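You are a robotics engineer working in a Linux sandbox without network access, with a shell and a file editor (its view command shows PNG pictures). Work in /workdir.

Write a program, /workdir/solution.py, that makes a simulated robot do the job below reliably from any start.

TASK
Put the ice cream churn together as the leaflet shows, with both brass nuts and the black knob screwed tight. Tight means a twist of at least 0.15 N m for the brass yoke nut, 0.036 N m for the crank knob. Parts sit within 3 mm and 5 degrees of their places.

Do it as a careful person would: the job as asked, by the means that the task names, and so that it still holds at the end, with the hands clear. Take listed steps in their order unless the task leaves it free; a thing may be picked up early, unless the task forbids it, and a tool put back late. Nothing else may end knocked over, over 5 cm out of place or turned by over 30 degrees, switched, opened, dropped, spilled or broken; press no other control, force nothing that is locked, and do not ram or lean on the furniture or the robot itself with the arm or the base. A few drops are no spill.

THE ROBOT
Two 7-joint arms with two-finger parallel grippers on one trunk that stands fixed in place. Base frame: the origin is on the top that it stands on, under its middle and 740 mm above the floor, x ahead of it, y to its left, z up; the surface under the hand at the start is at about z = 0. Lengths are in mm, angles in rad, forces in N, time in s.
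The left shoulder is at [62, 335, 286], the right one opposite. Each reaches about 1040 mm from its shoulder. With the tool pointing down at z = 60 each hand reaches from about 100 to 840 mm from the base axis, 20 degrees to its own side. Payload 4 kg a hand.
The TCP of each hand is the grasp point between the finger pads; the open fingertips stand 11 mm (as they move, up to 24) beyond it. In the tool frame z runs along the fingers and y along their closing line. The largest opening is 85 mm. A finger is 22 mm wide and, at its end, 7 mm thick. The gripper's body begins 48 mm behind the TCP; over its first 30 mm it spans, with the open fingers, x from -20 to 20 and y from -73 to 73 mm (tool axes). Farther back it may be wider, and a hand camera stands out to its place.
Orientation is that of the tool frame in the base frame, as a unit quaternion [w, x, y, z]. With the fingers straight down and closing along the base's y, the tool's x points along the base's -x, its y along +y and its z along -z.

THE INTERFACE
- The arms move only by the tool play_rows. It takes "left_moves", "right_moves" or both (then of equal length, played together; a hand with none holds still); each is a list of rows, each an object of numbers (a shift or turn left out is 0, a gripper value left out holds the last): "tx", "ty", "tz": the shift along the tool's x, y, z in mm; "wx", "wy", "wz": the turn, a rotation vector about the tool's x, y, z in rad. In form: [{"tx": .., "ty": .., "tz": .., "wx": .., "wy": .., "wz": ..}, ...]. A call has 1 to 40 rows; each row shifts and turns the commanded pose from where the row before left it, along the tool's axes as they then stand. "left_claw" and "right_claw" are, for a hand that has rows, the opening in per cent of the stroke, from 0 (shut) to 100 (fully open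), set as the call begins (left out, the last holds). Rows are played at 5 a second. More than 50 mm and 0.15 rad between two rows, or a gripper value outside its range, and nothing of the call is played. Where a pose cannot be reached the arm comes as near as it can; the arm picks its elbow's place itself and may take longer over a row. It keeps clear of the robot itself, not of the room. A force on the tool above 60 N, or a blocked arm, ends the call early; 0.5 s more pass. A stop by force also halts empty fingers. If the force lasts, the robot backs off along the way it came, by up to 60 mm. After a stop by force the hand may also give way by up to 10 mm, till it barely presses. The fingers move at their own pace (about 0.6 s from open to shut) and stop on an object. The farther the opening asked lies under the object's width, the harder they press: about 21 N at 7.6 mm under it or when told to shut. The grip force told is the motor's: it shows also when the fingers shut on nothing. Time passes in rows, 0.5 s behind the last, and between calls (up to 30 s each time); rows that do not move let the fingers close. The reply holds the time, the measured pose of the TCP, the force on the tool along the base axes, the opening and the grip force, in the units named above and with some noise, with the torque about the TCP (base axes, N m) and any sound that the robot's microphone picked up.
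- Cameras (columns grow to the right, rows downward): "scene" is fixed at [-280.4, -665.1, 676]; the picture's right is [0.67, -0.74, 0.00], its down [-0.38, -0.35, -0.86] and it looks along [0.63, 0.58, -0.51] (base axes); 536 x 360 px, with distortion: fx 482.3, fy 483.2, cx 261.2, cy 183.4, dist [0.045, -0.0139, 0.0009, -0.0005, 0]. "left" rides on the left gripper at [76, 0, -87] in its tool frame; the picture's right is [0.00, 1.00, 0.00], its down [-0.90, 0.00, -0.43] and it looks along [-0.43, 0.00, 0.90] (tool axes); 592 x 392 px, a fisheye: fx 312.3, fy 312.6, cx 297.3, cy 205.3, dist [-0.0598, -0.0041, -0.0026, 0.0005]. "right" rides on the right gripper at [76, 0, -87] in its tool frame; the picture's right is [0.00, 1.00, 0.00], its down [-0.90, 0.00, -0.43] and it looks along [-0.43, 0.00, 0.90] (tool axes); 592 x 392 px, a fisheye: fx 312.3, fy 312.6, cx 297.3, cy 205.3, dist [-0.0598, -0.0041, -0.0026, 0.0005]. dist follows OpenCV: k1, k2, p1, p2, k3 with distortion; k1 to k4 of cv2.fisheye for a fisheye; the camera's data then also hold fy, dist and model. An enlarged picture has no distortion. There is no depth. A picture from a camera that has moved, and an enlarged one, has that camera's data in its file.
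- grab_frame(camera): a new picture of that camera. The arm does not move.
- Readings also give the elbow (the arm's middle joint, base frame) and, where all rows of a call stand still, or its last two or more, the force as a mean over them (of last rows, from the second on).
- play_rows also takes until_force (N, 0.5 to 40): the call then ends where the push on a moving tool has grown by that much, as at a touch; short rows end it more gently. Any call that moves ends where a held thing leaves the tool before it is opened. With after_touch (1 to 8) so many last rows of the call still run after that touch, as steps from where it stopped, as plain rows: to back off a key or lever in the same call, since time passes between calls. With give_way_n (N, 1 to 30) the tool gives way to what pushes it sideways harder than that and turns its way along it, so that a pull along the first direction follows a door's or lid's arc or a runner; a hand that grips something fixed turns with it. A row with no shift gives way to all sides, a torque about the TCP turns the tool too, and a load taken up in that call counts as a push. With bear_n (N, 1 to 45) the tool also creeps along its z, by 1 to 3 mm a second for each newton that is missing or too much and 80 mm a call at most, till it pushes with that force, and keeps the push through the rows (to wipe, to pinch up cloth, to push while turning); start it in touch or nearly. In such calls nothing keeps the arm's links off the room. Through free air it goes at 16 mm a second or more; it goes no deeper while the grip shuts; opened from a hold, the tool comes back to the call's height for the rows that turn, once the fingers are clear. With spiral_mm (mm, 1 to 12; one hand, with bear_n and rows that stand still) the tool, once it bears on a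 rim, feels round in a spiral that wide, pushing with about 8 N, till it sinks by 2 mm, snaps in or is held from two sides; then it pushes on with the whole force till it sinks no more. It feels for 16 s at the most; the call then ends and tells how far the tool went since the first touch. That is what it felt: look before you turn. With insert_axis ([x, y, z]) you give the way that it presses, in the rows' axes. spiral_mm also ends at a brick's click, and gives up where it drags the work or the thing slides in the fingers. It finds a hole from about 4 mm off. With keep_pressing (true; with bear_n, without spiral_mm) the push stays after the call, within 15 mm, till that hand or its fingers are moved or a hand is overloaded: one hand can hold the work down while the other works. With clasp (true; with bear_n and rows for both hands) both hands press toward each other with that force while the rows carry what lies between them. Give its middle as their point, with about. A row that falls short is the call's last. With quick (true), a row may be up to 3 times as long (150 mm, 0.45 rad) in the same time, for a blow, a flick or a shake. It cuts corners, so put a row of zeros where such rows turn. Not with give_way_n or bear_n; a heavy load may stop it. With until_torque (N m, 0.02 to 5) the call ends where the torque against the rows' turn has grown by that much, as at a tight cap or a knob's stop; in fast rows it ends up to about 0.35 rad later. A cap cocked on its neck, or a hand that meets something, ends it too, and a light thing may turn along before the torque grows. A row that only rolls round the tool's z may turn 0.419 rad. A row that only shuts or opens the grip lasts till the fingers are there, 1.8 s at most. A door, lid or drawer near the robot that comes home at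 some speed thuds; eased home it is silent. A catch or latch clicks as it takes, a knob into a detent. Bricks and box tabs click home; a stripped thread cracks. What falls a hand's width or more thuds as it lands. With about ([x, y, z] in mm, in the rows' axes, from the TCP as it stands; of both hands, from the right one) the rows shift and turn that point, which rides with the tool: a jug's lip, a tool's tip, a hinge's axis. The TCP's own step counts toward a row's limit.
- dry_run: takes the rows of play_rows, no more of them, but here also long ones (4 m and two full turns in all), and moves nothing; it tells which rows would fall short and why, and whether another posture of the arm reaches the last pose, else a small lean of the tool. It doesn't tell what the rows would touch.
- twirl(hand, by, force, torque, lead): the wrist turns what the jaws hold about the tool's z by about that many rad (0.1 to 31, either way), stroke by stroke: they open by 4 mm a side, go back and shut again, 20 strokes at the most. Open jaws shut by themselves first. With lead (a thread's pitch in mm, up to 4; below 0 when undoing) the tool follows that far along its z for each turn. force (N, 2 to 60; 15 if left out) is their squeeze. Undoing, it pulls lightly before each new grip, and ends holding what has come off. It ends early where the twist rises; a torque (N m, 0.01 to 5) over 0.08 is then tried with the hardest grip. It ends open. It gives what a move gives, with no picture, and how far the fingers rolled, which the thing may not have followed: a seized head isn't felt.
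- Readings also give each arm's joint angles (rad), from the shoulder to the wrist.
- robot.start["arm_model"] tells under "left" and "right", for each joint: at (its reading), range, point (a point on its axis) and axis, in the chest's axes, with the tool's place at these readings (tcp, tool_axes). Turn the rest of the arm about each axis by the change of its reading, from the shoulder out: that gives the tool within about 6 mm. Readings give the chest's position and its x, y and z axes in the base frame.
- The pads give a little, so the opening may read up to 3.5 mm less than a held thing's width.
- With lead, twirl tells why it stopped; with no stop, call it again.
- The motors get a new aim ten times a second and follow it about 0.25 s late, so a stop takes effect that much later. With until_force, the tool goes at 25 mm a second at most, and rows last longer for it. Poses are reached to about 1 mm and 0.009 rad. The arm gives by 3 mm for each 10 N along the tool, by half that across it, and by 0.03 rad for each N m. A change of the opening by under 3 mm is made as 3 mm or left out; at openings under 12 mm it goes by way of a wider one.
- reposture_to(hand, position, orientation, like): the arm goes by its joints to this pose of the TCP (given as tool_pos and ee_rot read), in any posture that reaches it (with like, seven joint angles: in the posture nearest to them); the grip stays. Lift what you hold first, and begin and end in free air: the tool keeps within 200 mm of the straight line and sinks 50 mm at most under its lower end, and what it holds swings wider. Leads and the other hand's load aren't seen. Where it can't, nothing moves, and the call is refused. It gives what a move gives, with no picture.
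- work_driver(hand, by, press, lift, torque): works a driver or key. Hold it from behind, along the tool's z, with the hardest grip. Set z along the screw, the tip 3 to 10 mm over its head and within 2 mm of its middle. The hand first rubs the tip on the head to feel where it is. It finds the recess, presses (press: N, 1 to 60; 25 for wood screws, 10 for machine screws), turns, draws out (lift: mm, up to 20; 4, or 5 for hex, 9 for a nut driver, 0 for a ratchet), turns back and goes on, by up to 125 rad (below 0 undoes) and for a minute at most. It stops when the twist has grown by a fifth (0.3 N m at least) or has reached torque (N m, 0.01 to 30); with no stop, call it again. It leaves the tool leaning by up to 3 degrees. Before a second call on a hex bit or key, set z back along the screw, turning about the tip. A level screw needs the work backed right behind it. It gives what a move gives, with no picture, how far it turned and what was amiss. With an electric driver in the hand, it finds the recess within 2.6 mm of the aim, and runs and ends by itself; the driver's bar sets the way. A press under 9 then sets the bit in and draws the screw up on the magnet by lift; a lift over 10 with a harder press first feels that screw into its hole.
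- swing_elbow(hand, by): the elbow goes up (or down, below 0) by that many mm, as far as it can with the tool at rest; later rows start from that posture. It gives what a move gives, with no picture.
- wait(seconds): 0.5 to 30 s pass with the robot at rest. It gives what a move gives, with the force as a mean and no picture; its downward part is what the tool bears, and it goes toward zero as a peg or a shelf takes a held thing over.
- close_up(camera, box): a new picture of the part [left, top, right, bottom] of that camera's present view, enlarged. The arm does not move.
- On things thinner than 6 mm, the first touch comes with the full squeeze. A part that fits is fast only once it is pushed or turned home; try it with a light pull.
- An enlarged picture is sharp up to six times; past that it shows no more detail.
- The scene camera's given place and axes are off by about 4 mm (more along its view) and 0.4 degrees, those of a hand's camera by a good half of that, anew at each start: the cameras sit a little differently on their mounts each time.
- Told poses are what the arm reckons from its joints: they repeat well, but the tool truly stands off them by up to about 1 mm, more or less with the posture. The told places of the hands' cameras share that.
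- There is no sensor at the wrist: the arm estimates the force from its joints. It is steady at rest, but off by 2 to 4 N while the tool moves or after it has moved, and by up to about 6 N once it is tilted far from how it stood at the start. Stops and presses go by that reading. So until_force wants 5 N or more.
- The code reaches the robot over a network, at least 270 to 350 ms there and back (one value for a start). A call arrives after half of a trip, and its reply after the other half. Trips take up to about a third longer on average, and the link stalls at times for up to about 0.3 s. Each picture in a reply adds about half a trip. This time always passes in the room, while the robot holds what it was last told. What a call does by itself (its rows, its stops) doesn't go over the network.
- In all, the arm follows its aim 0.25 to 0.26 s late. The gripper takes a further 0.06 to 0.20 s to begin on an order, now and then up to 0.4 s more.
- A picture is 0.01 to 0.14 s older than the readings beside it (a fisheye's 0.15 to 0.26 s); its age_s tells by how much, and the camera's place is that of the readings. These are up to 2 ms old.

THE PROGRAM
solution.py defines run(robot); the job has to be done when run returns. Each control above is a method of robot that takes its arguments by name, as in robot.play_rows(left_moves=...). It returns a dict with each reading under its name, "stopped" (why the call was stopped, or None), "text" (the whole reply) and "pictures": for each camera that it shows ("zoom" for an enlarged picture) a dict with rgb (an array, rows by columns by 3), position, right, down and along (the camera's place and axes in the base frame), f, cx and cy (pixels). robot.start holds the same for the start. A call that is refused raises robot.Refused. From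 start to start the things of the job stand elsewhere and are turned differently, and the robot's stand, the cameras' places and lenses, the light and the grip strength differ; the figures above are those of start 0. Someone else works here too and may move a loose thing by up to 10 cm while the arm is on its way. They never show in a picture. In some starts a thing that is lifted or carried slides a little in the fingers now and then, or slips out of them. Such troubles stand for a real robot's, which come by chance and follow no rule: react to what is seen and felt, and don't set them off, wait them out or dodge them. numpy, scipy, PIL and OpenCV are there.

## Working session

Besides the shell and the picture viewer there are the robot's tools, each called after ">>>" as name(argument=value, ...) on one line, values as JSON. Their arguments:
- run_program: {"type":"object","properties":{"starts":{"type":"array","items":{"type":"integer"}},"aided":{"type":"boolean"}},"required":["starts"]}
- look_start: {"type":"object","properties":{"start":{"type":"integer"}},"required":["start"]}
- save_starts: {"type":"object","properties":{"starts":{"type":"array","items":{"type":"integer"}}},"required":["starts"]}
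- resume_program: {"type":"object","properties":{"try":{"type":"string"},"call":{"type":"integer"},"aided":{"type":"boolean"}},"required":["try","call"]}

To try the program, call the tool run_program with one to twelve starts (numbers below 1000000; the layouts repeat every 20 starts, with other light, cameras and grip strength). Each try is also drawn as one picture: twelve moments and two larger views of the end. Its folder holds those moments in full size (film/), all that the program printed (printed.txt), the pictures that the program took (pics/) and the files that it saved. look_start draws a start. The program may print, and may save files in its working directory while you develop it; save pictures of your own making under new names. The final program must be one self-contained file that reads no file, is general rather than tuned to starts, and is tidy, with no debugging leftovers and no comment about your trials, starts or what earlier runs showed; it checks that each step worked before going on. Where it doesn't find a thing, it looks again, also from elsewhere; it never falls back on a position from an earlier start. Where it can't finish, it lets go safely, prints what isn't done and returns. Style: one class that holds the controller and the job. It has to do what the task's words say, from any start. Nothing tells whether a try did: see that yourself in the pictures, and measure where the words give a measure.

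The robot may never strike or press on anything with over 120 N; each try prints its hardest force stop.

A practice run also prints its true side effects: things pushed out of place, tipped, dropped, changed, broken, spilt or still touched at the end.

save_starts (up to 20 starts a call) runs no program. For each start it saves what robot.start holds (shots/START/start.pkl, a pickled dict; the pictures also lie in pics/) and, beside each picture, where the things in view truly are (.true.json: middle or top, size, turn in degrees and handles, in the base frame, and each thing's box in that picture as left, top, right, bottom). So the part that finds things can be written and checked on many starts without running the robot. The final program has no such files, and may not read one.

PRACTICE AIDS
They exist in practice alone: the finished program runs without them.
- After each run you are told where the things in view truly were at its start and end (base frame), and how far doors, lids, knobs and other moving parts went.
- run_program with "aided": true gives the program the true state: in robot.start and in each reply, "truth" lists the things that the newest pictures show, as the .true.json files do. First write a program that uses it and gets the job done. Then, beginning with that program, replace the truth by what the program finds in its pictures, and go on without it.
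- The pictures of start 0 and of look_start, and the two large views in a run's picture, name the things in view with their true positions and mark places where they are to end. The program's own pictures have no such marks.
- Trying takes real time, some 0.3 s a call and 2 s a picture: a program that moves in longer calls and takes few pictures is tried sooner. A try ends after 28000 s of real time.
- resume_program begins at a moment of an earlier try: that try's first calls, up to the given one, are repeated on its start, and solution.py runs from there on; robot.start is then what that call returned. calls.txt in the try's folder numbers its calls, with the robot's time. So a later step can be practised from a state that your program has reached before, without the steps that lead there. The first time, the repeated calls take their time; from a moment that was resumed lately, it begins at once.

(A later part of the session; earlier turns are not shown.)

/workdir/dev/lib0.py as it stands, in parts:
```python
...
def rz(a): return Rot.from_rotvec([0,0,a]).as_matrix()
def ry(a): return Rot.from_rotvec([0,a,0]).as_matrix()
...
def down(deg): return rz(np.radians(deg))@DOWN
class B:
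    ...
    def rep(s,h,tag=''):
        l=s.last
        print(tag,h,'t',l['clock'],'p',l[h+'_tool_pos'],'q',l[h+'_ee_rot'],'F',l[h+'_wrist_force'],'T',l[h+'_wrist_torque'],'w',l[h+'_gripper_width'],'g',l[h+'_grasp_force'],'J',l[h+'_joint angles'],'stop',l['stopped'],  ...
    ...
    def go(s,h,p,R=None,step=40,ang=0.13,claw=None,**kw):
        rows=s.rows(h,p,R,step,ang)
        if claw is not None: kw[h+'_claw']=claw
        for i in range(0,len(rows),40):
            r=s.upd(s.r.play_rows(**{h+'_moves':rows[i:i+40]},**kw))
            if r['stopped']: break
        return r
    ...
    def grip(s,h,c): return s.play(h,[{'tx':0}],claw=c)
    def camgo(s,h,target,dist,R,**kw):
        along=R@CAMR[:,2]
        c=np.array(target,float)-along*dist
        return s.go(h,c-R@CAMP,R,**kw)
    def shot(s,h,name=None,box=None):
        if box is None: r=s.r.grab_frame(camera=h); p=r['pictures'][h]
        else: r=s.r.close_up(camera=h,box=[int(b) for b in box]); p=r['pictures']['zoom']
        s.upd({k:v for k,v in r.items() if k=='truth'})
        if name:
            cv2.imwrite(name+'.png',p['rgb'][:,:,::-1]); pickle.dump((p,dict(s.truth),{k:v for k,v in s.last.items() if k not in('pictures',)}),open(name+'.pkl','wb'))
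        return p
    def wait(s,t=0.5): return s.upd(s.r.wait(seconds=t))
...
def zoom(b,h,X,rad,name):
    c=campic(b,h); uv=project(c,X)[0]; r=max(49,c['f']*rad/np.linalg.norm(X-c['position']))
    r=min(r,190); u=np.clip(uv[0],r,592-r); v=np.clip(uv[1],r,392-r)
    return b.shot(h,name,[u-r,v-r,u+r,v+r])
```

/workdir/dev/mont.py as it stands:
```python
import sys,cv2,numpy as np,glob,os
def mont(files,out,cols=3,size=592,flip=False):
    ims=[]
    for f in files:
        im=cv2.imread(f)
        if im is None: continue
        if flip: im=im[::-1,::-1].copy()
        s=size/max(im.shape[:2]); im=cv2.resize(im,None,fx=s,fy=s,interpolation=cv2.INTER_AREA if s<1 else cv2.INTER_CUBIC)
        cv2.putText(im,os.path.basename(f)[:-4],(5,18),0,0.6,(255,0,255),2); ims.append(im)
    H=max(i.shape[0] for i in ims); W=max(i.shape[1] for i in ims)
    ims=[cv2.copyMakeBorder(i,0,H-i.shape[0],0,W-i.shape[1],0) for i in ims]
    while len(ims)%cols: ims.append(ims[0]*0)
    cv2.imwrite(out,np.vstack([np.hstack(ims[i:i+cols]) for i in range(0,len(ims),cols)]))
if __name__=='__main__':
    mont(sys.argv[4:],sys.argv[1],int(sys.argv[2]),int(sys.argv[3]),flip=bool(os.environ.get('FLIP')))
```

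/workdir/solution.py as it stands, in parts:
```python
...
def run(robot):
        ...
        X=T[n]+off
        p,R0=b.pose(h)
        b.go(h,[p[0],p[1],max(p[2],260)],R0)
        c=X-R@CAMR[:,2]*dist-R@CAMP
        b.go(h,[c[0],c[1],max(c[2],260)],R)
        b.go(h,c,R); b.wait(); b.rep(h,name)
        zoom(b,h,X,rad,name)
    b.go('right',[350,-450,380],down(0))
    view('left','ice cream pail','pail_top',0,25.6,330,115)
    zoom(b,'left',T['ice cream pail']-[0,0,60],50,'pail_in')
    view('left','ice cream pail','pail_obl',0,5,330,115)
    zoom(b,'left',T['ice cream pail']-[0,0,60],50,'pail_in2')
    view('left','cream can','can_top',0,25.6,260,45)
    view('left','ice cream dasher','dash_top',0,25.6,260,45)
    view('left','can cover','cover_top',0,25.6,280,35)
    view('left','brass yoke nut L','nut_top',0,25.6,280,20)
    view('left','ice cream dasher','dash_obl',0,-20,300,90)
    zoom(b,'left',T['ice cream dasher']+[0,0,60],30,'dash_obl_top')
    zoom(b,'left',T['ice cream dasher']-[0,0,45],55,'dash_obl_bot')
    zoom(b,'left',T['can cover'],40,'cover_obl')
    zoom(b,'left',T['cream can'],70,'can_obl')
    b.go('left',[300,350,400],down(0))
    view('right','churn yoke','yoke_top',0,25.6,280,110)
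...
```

View /workdir/tmp/a.png

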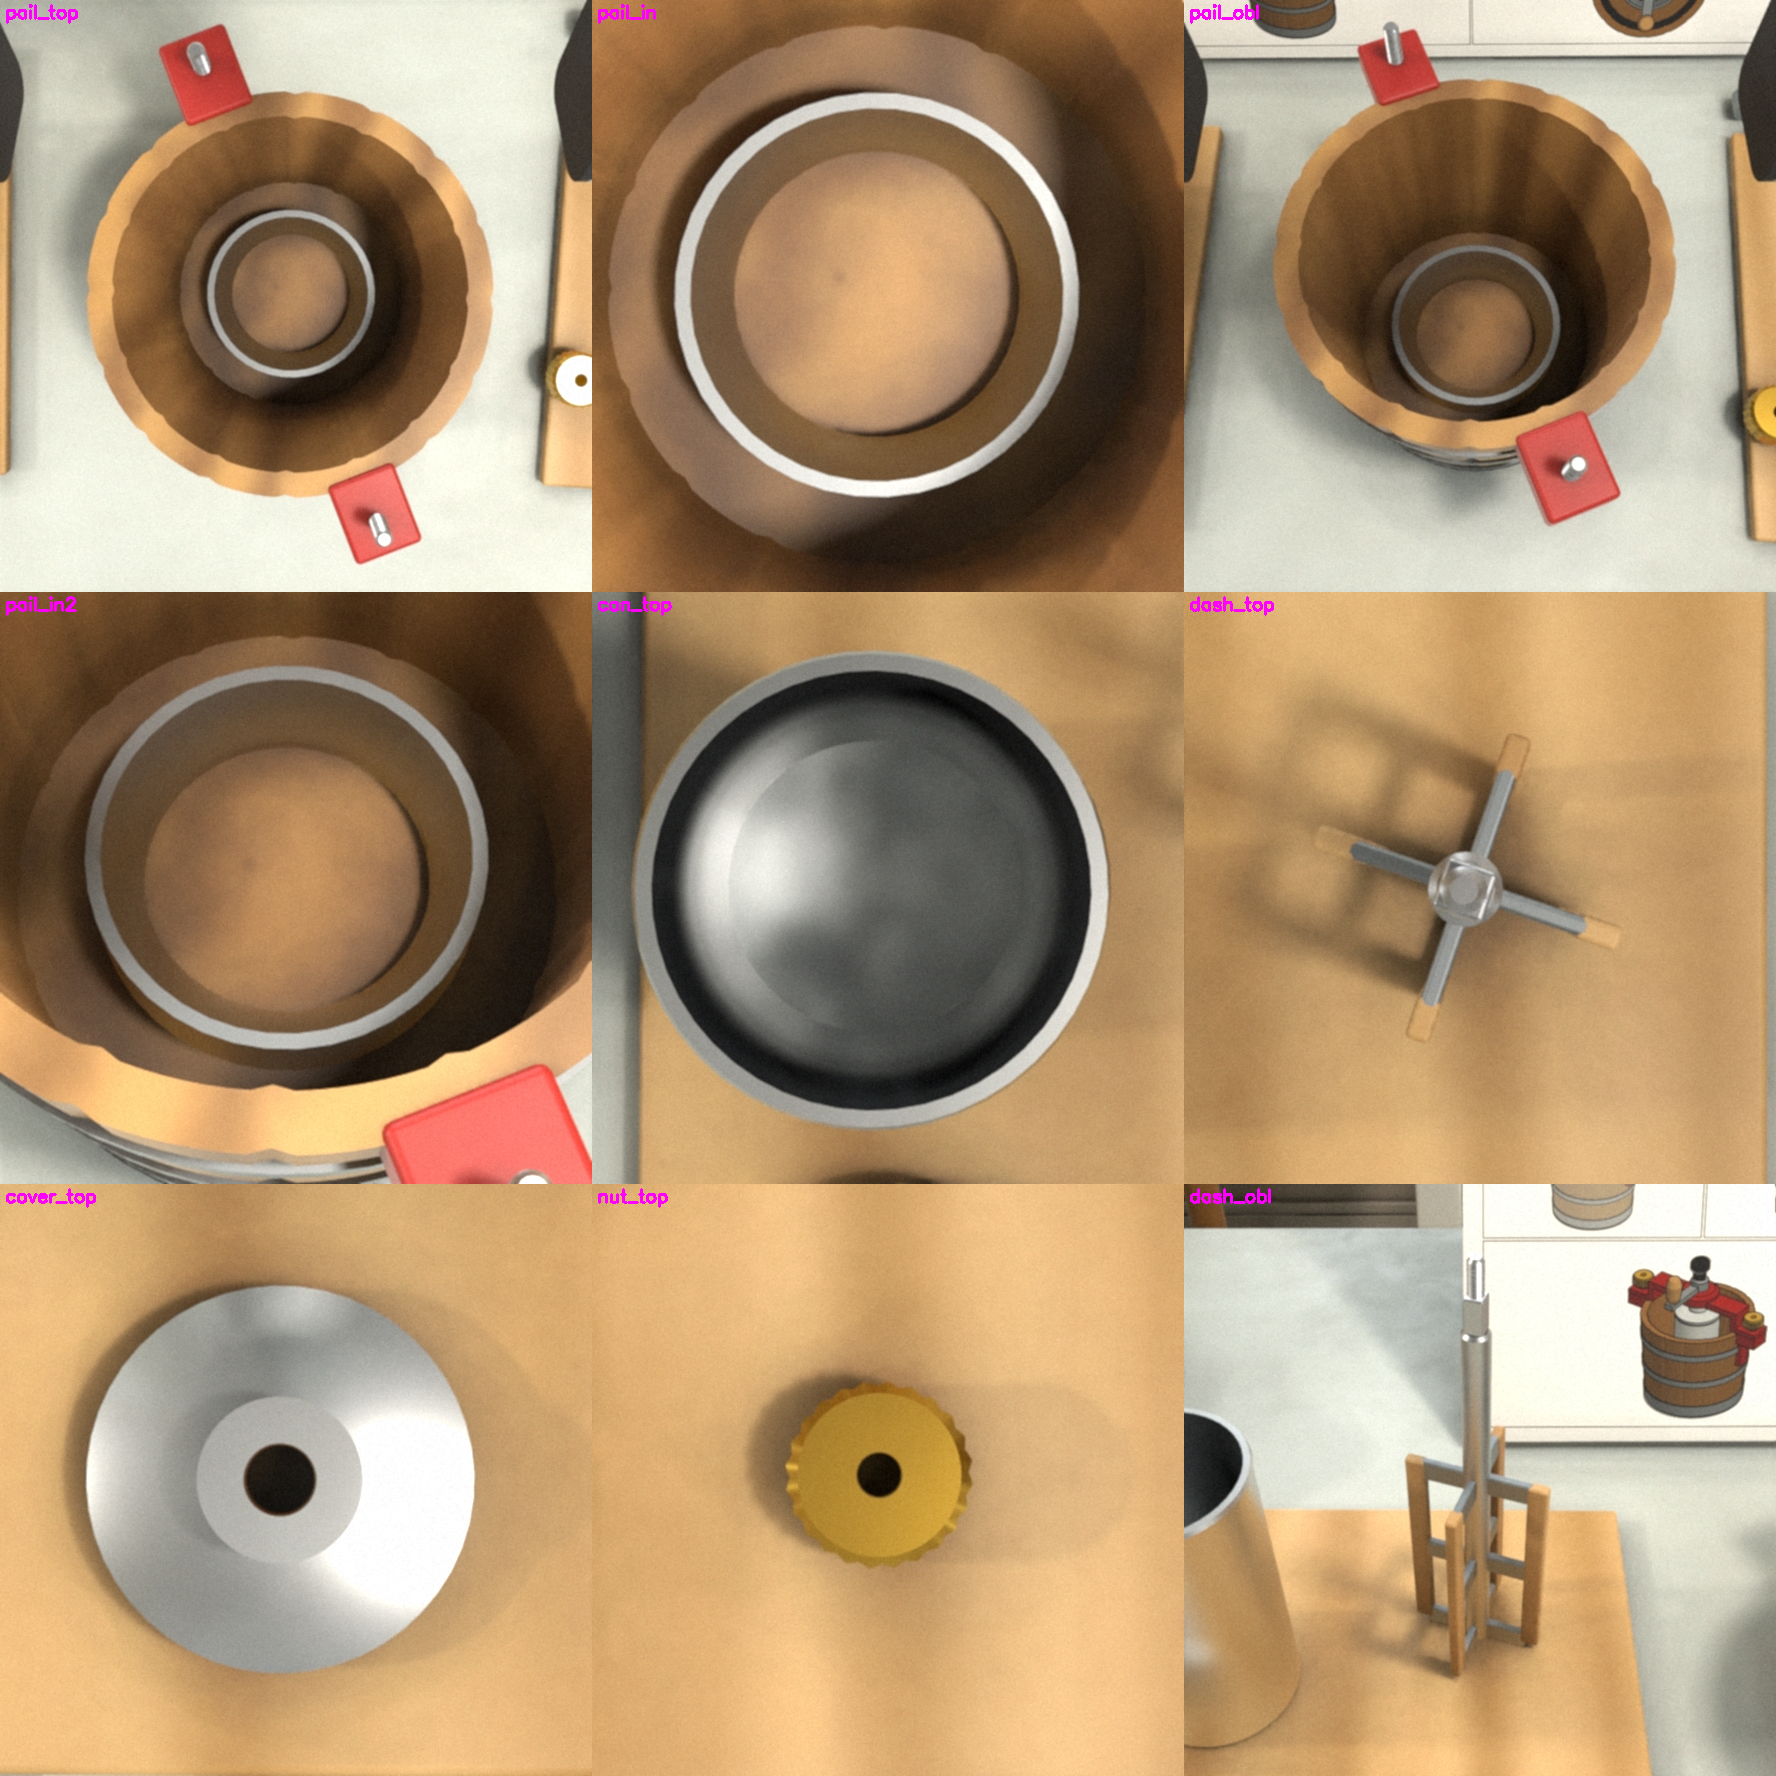

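View /workdir/tmp/b.png

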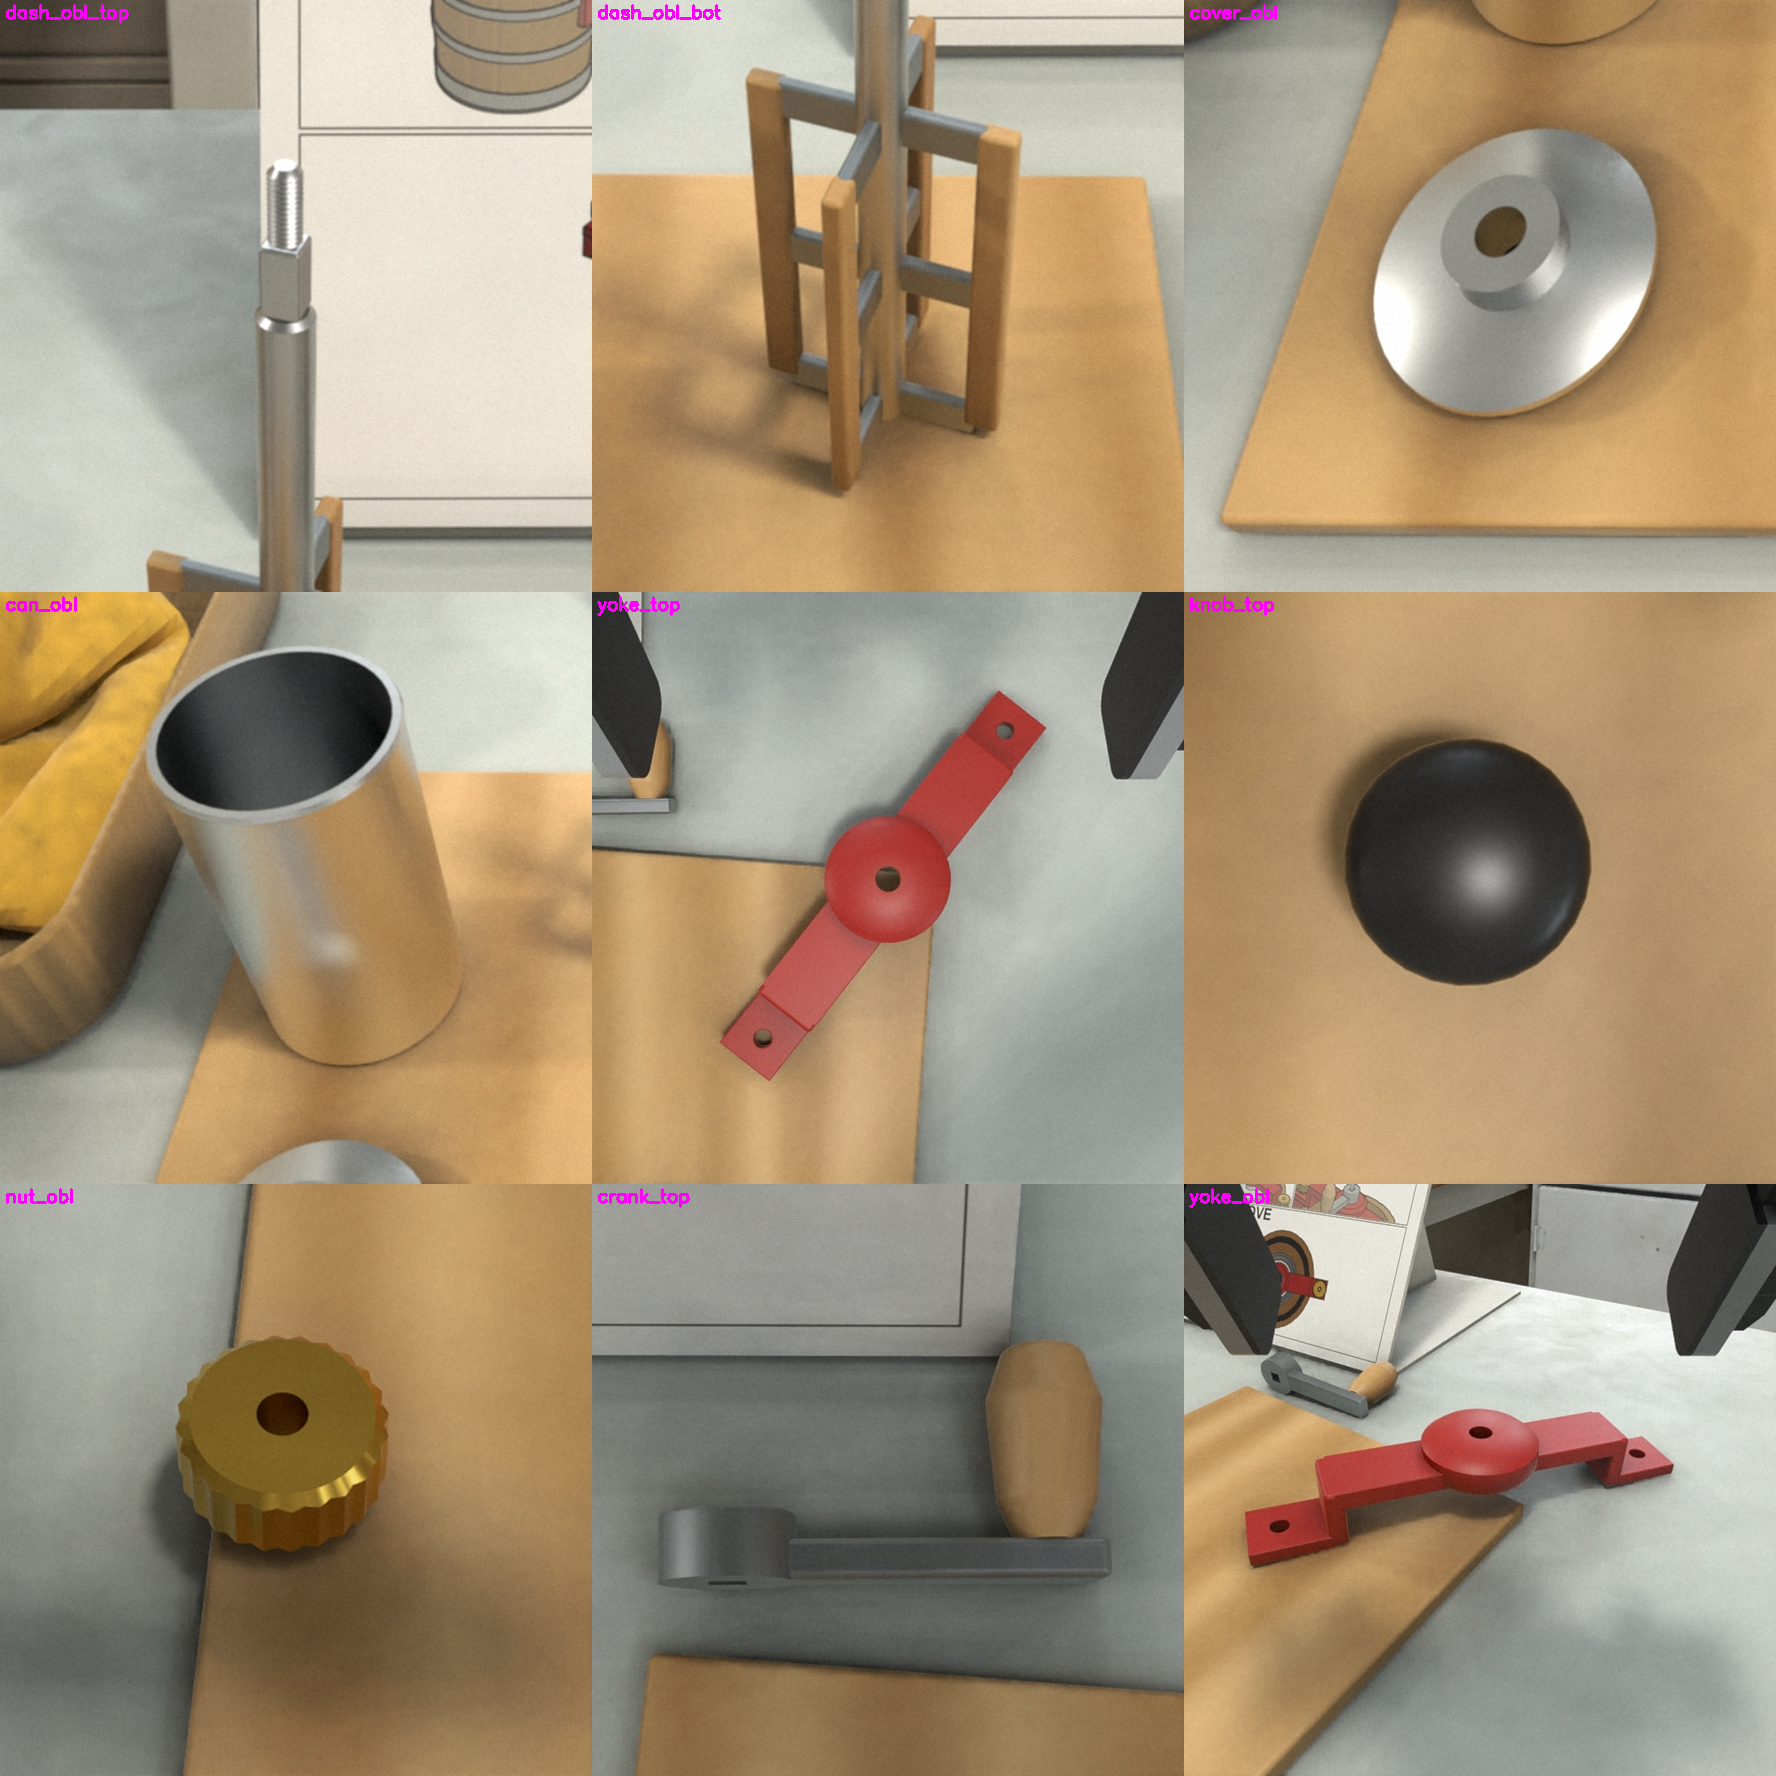

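```bash
cd /workdir; cat >> dev/lib0.py <<'EOF'
def tool(yaw,pitch=0): return rz(np.radians(yaw))@ry(np.radians(pitch))@down(0)
def C(b,n): return np.array(b.truth[n]['centre'])
def tr(b,*names):
    for n in names:
        t=b.truth[n]; print('   truth',n,t['centre'],t['yaw'],t['tilt'],t['foot_top_z'])
EOF
cat > dev/e1.py <<'EOF'
def run(robot):
    b=B(robot); t0=time.time()
    P=C(b,'ice cream pail')
    b.go('right',[350,-300,380],down(45))
    Rv=tool(80,-64.4)
    S=np.array([330,150,330.])
    b.camgo('right',S,260,Rv); b.rep('right')
    # can
    c=C(b,'cream can')
    b.go('left',[c[0],c[1],300],down(0)); b.go('left',[c[0],c[1],105],down(0)); b.grip('left',0); b.rep('left','can')
    b.go('left',[c[0],c[1],380],down(0)); b.go('left',S+[0,0,42],down(0)); b.wait(); b.rep('left','show')
    zoom(b,'right',S,70,'can_side'); b.shot('left','can_held')
    b.go('left',[P[0],P[1],260],down(0)); b.go('left',[P[0],P[1],150],down(0));  b.wait(); b.rep('left')
    b.go('left',[P[0],P[1],95],down(0),step=5,until_force=8); b.rep('left','touch')
    b.grip('left',85); b.go('left',[P[0],P[1],300],down(0)); b.wait(); zoom(b,'left',P,100,'can_in'); tr(b,'cream can','ice cream pail')
    # dasher
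    c=C(b,'ice cream dasher'); y=b.truth['ice cream dasher']['yaw']; y=(y+30)%90-30
    b.go('left',[c[0],c[1],300],down(y),claw=50); b.go('left',[c[0],c[1],140],down(y)); b.grip('left',0); b.rep('left','dasher')
    b.go('left',[c[0],c[1],380],down(y)); b.go('left',S+[0,0,75],down(80)); b.wait(); b.rep('left','show')
    zoom(b,'right',S+[0,0,25],100,'dash_side');zoom(b,'right',S+[0,0,85],30,'dash_side_top'); zoom(b,'right',S+[0,0,-25],45,'dash_side_bot'); b.shot('left','dash_held')
    b.go('left',[P[0],P[1],300],down(80)); b.go('left',[P[0],P[1],260],down(80));  b.wait(); b.rep('left'); b.shot('left','dash_over')
    b.go('left',[P[0],P[1],125],down(80),step=5,until_force=8); b.rep('left','touch')
    b.grip('left',50); b.go('left',[P[0],P[1],300],down(80)); b.wait(); zoom(b,'left',P+[0,0,60],80,'dash_in'); tr(b,'cream can','ice cream pail','ice cream dasher')
    # cover
    c=C(b,'can cover')
    b.go('left',[c[0],c[1],300],down(10),claw=55); b.go('left',[c[0],c[1],39],tool(10,5)); b.rep('left'); b.grip('left',0); b.rep('left','cover')
    b.go('left',[c[0],c[1],330],tool(10,5)); b.go('left',S+[0,0,15],tool(80,5)); b.wait(); b.rep('left','show')
    zoom(b,'right',S,40,'cover_side'); b.shot('left','cover_held')
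    b.go('left',S+[0,0,100],tool(80,5)); b.wait(); zoom(b,'right',S+[0,0,85],40,'cover_under')
    b.go('left',[P[0],P[1],300],tool(80,5)); b.go('left',[P[0],P[1],215],tool(80,5));  b.wait(); b.rep('left'); b.shot('left','cover_over')
    b.go('left',[P[0],P[1],125],tool(80,5),step=5,until_force=8); b.rep('left','touch')
    b.grip('left',55); b.go('left',[P[0],P[1],300],down(80)); b.wait(); zoom(b,'left',P+[0,0,60],80,'cover_in'); tr(b,'cream can','ice cream pail','ice cream dasher','can cover')
    b.go('left',[350,330,380],down(40))
    b.camgo('right',[P[0],P[1],140],260,tool(45,-64.4)); b.wait(); b.rep('right')
    zoom(b,'right',[P[0],P[1],110],120,'pail_side'); zoom(b,'right',[P[0],P[1],150],40,'pail_side2')
    print(time.time()-t0)
EOF
cat dev/lib0.py dev/e1.py > solution.py
```

```text
(no output)
```

>>> run_program(starts=[5], aided=true)

```text
start 5: the program ran to its end; ended at 93 s after 64 calls; force stops 0; side effects: none; picture: runs/006_start5/film.png
truly, at the start (base frame, mm): ice cream pail middle [305.0, 63.0, 72.0], turned 91.0 degrees; cream can middle [460.0, 370.0, 63.0], turned -22.0 degrees; ice cream dasher middle [467.0, 262.0, 92.0], turned 97.0 degrees; can cover middle [300.0, 319.0, 21.0], turned -169.0 degrees; churn yoke middle [357.0, -235.0, 27.0], turned 0.0 degrees; ice cream crank middle [458.0, -157.0, 30.0], turned 88.0 degrees; brass yoke nut middle [294.0, 254.0, 18.0], turned -10.0 degrees; brass yoke nut middle [365.0, -78.0, 18.0], turned 53.0 degrees; crank knob middle [267.0, -86.0, 24.0], turned 55.0 degrees; right churn board middle [355.0, -175.0, 5.0], turned -90.0 degrees; churn leaflet middle [615.0, 60.0, 133.0], turned -90.0 degrees; small yellow t-shirt middle [483.0, 530.0, 38.0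], its own corners (two of the hem, then the upper outer ends) [[483.0, 518.0, 27.0], [497.0, 536.0, 5.0], [424.0, 552.0, 5.0], [565.0, 570.0, 7.0]], the middle of its top edge [490.0, 591.0, 5.0], 18% lying open; ironing basket middle [480.0, 537.0, 23.0], turned 0.0 degrees; left churn board middle [368.0, 292.0, 5.0], turned -93.0 degrees
truly, at the end (base frame, mm): ice cream pail middle [305.0, 63.0, 72.0], turned 91.0 degrees; cream can middle [305.0, 64.0, 68.0], turned -16.0 degrees; ice cream dasher middle [443.0, 173.0, 23.0], turned 73.0 degrees; can cover middle [314.0, 211.0, 21.0], turned -114.0 degrees; churn yoke middle [357.0, -235.0, 27.0], turned 0.0 degrees; ice cream crank middle [458.0, -157.0, 30.0], turned 88.0 degrees; brass yoke nut middle [294.0, 254.0, 18.0], turned -10.0 degrees; brass yoke nut middle [365.0, -78.0, 18.0], turned 53.0 degrees; crank knob middle [267.0, -86.0, 24.0], turned 55.0 degrees; right churn board middle [355.0, -175.0, 5.0], turned -90.0 degrees; left churn board middle [368.0, 292.0, 5.0], turned -93.0 degrees; churn leaflet middle [617.0, 60.0, 133.0], turned -90.0 degrees; small yellow t-shirt middle [483.0, 530.0, 38.0], its own corners (two of the hem, then the upper outer ends) [[483.0, 518.0, 27.0], [497.0, 536.0, 5.0], [424.0, 552.0, 5.0], [565.0, 570.0, 7.0]], the middle of its top edge [490.0, 591.0, 5.0], 18% lying open; ironing basket middle [480.0, 537.0, 23.0], turned 0.0 degrees
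t t 43.6 p [409.8, 217.1, 389.1] q [0.003, -0.312, 0.95, -0.001] F [0.7, -0.8, -0.6] T [0.26, -0.14, 0.03] w 8.7 g 39.2 J [1.192, 0.859, 2.149, 1.489, -0.805, 2.049, -3.061] stop None []
 left t 49.2 p [406.5, 214.7, 384.5] q [0.003, -0.32, 0.947, -0.001] F [-0.1, -0.3, 0.8] T [0.17, -0.24, 0.12] w 8.7 g 38.9 J [1.204, 0.871, 2.159, 1.511, -0.805, 2.046, -3.07] stop None []
touch left t 54.1 p [383.8, 201.3, 341.4] q [0.008, -0.367, 0.93, -0.005] F [-0.2, 0.2, -1.1] T [0.03, 0.14, 0.12] w 8.7 g 39.2 J [1.251, 0.998, 2.255, 1.691, -0.845, 2.044, -3.061] stop None ['left hand out of reach, approached as far as the arm can: row 8 (row 8: joint 6, 7 at its end (1 is at the shoulder); short by 5.0 mm and 0.017 rad)']
   truth cream can [305.0, 64.0, 68.0] -16.0 0 [14.0, 122.0]
   truth ice cream pail [305.0, 63.0, 72.0] 91.0 0 [0.0, 144.0]
   truth ice cream dasher [443.0, 173.0, 23.0] 73.0 90 [-11.0, 56.0]
 left t 63.3 p [300.2, 322.2, 41.8] q [-0.04, -0.089, 0.995, 0.0] F [0.1, 0.4, 11.1] T [-0.1, -0.13, -0.11] w 48.1 g 2.8 J [0.915, 1.03, 1.482, 2.466, -1.185, 1.122, -1.904] stop None []
cover left t 65.0 p [300.7, 322.8, 44.6] q [-0.039, -0.089, 0.995, 0.002] F [0.5, 0.1, 17.8] T [0.09, -0.06, 0.12] w 23.9 g 38.5 J [0.92, 1.023, 1.491, 2.464, -1.175, 1.121, -1.909] stop None []
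show left t 71.0 p [317.8, 219.5, 336.6] q [-0.04, -0.431, 0.901, -0.021] F [-0.5, 0.2, -0.1] T [0.08, -0.26, -0.01] w 23.9 g 38.6 J [1.306, 0.944, 2.327, 1.838, -0.688, 2.051, -3.058] stop None []
 left t 78.4 p [317.1, 218.6, 333.4] q [-0.039, -0.435, 0.899, -0.021] F [0.2, -0.2, 0.1] T [0.13, -0.23, 0.13] w 23.9 g 38.4 J [1.306, 0.951, 2.328, 1.848, -0.689, 2.049, -3.06] stop None []
touch left t 81.8 p [313.2, 210.0, 315.8] q [-0.039, -0.448, 0.893, -0.024] F [0.7, 0.3, 0.8] T [0.08, -0.04, 0.06] w 23.9 g 38.7 J [1.309, 1.004, 2.342, 1.902, -0.714, 2.053, -3.061] stop None ['left hand out of reach, approached as far as the arm can: row 3 (row 3: joint 6, 7 at its end (1 is at the shoulder); short by 5.0 mm and 0.017 rad)']
   truth cream can [305.0, 64.0, 68.0] -16.0 0 [14.0, 122.0]
   truth ice cream pail [305.0, 63.0, 72.0] 91.0 0 [0.0, 144.0]
   truth ice cream dasher [443.0, 173.0, 23.0] 73.0 90 [-11.0, 56.0]
   truth can cover [314.0, 211.0, 21.0] -114.0 0 [9.0, 33.0]
 right t 91.7 p [285.7, -3.9, 326.6] q [0.425, -0.505, 0.679, 0.321] F [-1.8, 1.6, -2.9] T [0.5, -0.29, -0.35] w 85.1 g 0.1 J [-0.703, 0.941, -2.073, 2.531, 1.977, 0.595, 1.761] stop None []
57.141637086868286
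```

```bash
cd /workdir; d=$(ls -d runs/* | tail -1); cd $d; cat printed.txt;  FLIP=1 python3 ../../dev/mont.py ../../tmp/a.png 4 480 can_side.png can_in.png dash_side.png dash_side_top.png dash_side_bot.png dash_in.png cover_side.png cover_under.png cover_in.png pail_side.png pail_side2.png dash_held.png
```

```text
 right t 6.7 p [304.8, 3.9, 361.0] q [0.408, -0.541, 0.651, 0.343] F [-2.1, 2.7, -0.8] T [0.07, -0.11, -0.45] w 85.1 g 0.1 J [-0.771, 0.974, -2.063, 2.351, 1.499, 0.433, 2.375] stop None []
can left t 11.7 p [459.0, 370.1, 104.6] q [-0.001, -0.001, 1.0, -0.002] F [1.9, 0.0, 2.4] T [0.08, 0.16, 0.14] w 58.0 g 39.1 J [0.475, 0.611, 0.843, 1.972, -0.618, 0.838, -2.429] stop None []
show left t 17.9 p [330.4, 149.8, 371.8] q [0.0, -0.002, 1.0, -0.002] F [0.4, 0.1, -0.5] T [0.0, 0.09, 0.12] w 57.6 g 37.8 J [1.85, 0.489, 1.934, 1.653, -0.459, 1.665, -3.063] stop None []
 left t 23.9 p [305.7, 61.9, 150.4] q [0.002, -0.001, 1.0, 0.0] F [0.6, 0.5, -1.4] T [-0.07, -0.01, -0.01] w 57.6 g 37.5 J [1.752, 1.042, 1.759, 2.046, -1.019, 1.48, -2.824] stop None []
touch left t 26.9 p [305.1, 63.5, 110.5] q [0.002, -0.002, 1.0, 0.0] F [0.0, -0.1, 2.4] T [0.29, -0.08, 0.11] w 57.6 g 37.3 J [1.728, 1.096, 1.679, 2.103, -1.107, 1.417, -2.779] stop stopped in row 11 (left hand): the force on the tool changed by as much as was asked; the commanded pose now lies on the row's line, as far along as the tool got ["stopped in row 11 (left hand): the force on the tool changed by as much as was asked; the commanded pose now lies on the row's line, as far along as the tool got"]
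   truth cream can [305.0, 64.0, 68.0] -16.0 0 [14.0, 122.0]
   truth ice cream pail [305.0, 63.0, 72.0] 91.0 0 [0.0, 144.0]
dasher left t 38.0 p [466.2, 261.3, 139.9] q [-0.004, -0.063, 0.998, 0.002] F [0.3, -0.7, 0.6] T [0.23, 0.0, 0.01] w 8.7 g 38.3 J [1.002, 0.902, 1.464, 1.899, -0.941, 1.292, -2.499] stop None []
show left t 43.6 p [409.8, 217.1, 389.1] q [0.003, -0.312, 0.95, -0.001] F [0.7, -0.8, -0.6] T [0.26, -0.14, 0.03] w 8.7 g 39.2 J [1.192, 0.859, 2.149, 1.489, -0.805, 2.049, -3.061] stop None []
 left t 49.2 p [406.5, 214.7, 384.5] q [0.003, -0.32, 0.947, -0.001] F [-0.1, -0.3, 0.8] T [0.17, -0.24, 0.12] w 8.7 g 38.9 J [1.204, 0.871, 2.159, 1.511, -0.805, 2.046, -3.07] stop None []
touch left t 54.1 p [383.8, 201.3, 341.4] q [0.008, -0.367, 0.93, -0.005] F [-0.2, 0.2, -1.1] T [0.03, 0.14, 0.12] w 8.7 g 39.2 J [1.251, 0.998, 2.255, 1.691, -0.845, 2.044, -3.061] stop None ['left hand out of reach, approached as far as the arm can: row 8 (row 8: joint 6, 7 at its end (1 is at the shoulder); short by 5.0 mm and 0.017 rad)']
   truth cream can [305.0, 64.0, 68.0] -16.0 0 [14.0, 122.0]
   truth ice cream pail [305.0, 63.0, 72.0] 91.0 0 [0.0, 144.0]
   truth ice cream dasher [443.0, 173.0, 23.0] 73.0 90 [-11.0, 56.0]
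 left t 63.3 p [300.2, 322.2, 41.8] q [-0.04, -0.089, 0.995, 0.0] F [0.1, 0.4, 11.1] T [-0.1, -0.13, -0.11] w 48.1 g 2.8 J [0.915, 1.03, 1.482, 2.466, -1.185, 1.122, -1.904] stop None []
cover left t 65.0 p [300.7, 322.8, 44.6] q [-0.039, -0.089, 0.995, 0.002] F [0.5, 0.1, 17.8] T [0.09, -0.06, 0.12] w 23.9 g 38.5 J [0.92, 1.023, 1.491, 2.464, -1.175, 1.121, -1.909] stop None []
show left t 71.0 p [317.8, 219.5, 336.6] q [-0.04, -0.431, 0.901, -0.021] F [-0.5, 0.2, -0.1] T [0.08, -0.26, -0.01] w 23.9 g 38.6 J [1.306, 0.944, 2.327, 1.838, -0.688, 2.051, -3.058] stop None []
 left t 78.4 p [317.1, 218.6, 333.4] q [-0.039, -0.435, 0.899, -0.021] F [0.2, -0.2, 0.1] T [0.13, -0.23, 0.13] w 23.9 g 38.4 J [1.306, 0.951, 2.328, 1.848, -0.689, 2.049, -3.06] stop None []
touch left t 81.8 p [313.2, 210.0, 315.8] q [-0.039, -0.448, 0.893, -0.024] F [0.7, 0.3, 0.8] T [0.08, -0.04, 0.06] w 23.9 g 38.7 J [1.309, 1.004, 2.342, 1.902, -0.714, 2.053, -3.061] stop None ['left hand out of reach, approached as far as the arm can: row 3 (row 3: joint 6, 7 at its end (1 is at the shoulder); short by 5.0 mm and 0.017 rad)']
   truth cream can [305.0, 64.0, 68.0] -16.0 0 [14.0, 122.0]
   truth ice cream pail [305.0, 63.0, 72.0] 91.0 0 [0.0, 144.0]
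   truth ice cream dasher [443.0, 173.0, 23.0] 73.0 90 [-11.0, 56.0]
   truth can cover [314.0, 211.0, 21.0] -114.0 0 [9.0, 33.0]
 right t 91.7 p [285.7, -3.9, 326.6] q [0.425, -0.505, 0.679, 0.321] F [-1.8, 1.6, -2.9] T [0.5, -0.29, -0.35] w 85.1 g 0.1 J [-0.703, 0.941, -2.073, 2.531, 1.977, 0.595, 1.761] stop None []
57.141637086868286
```

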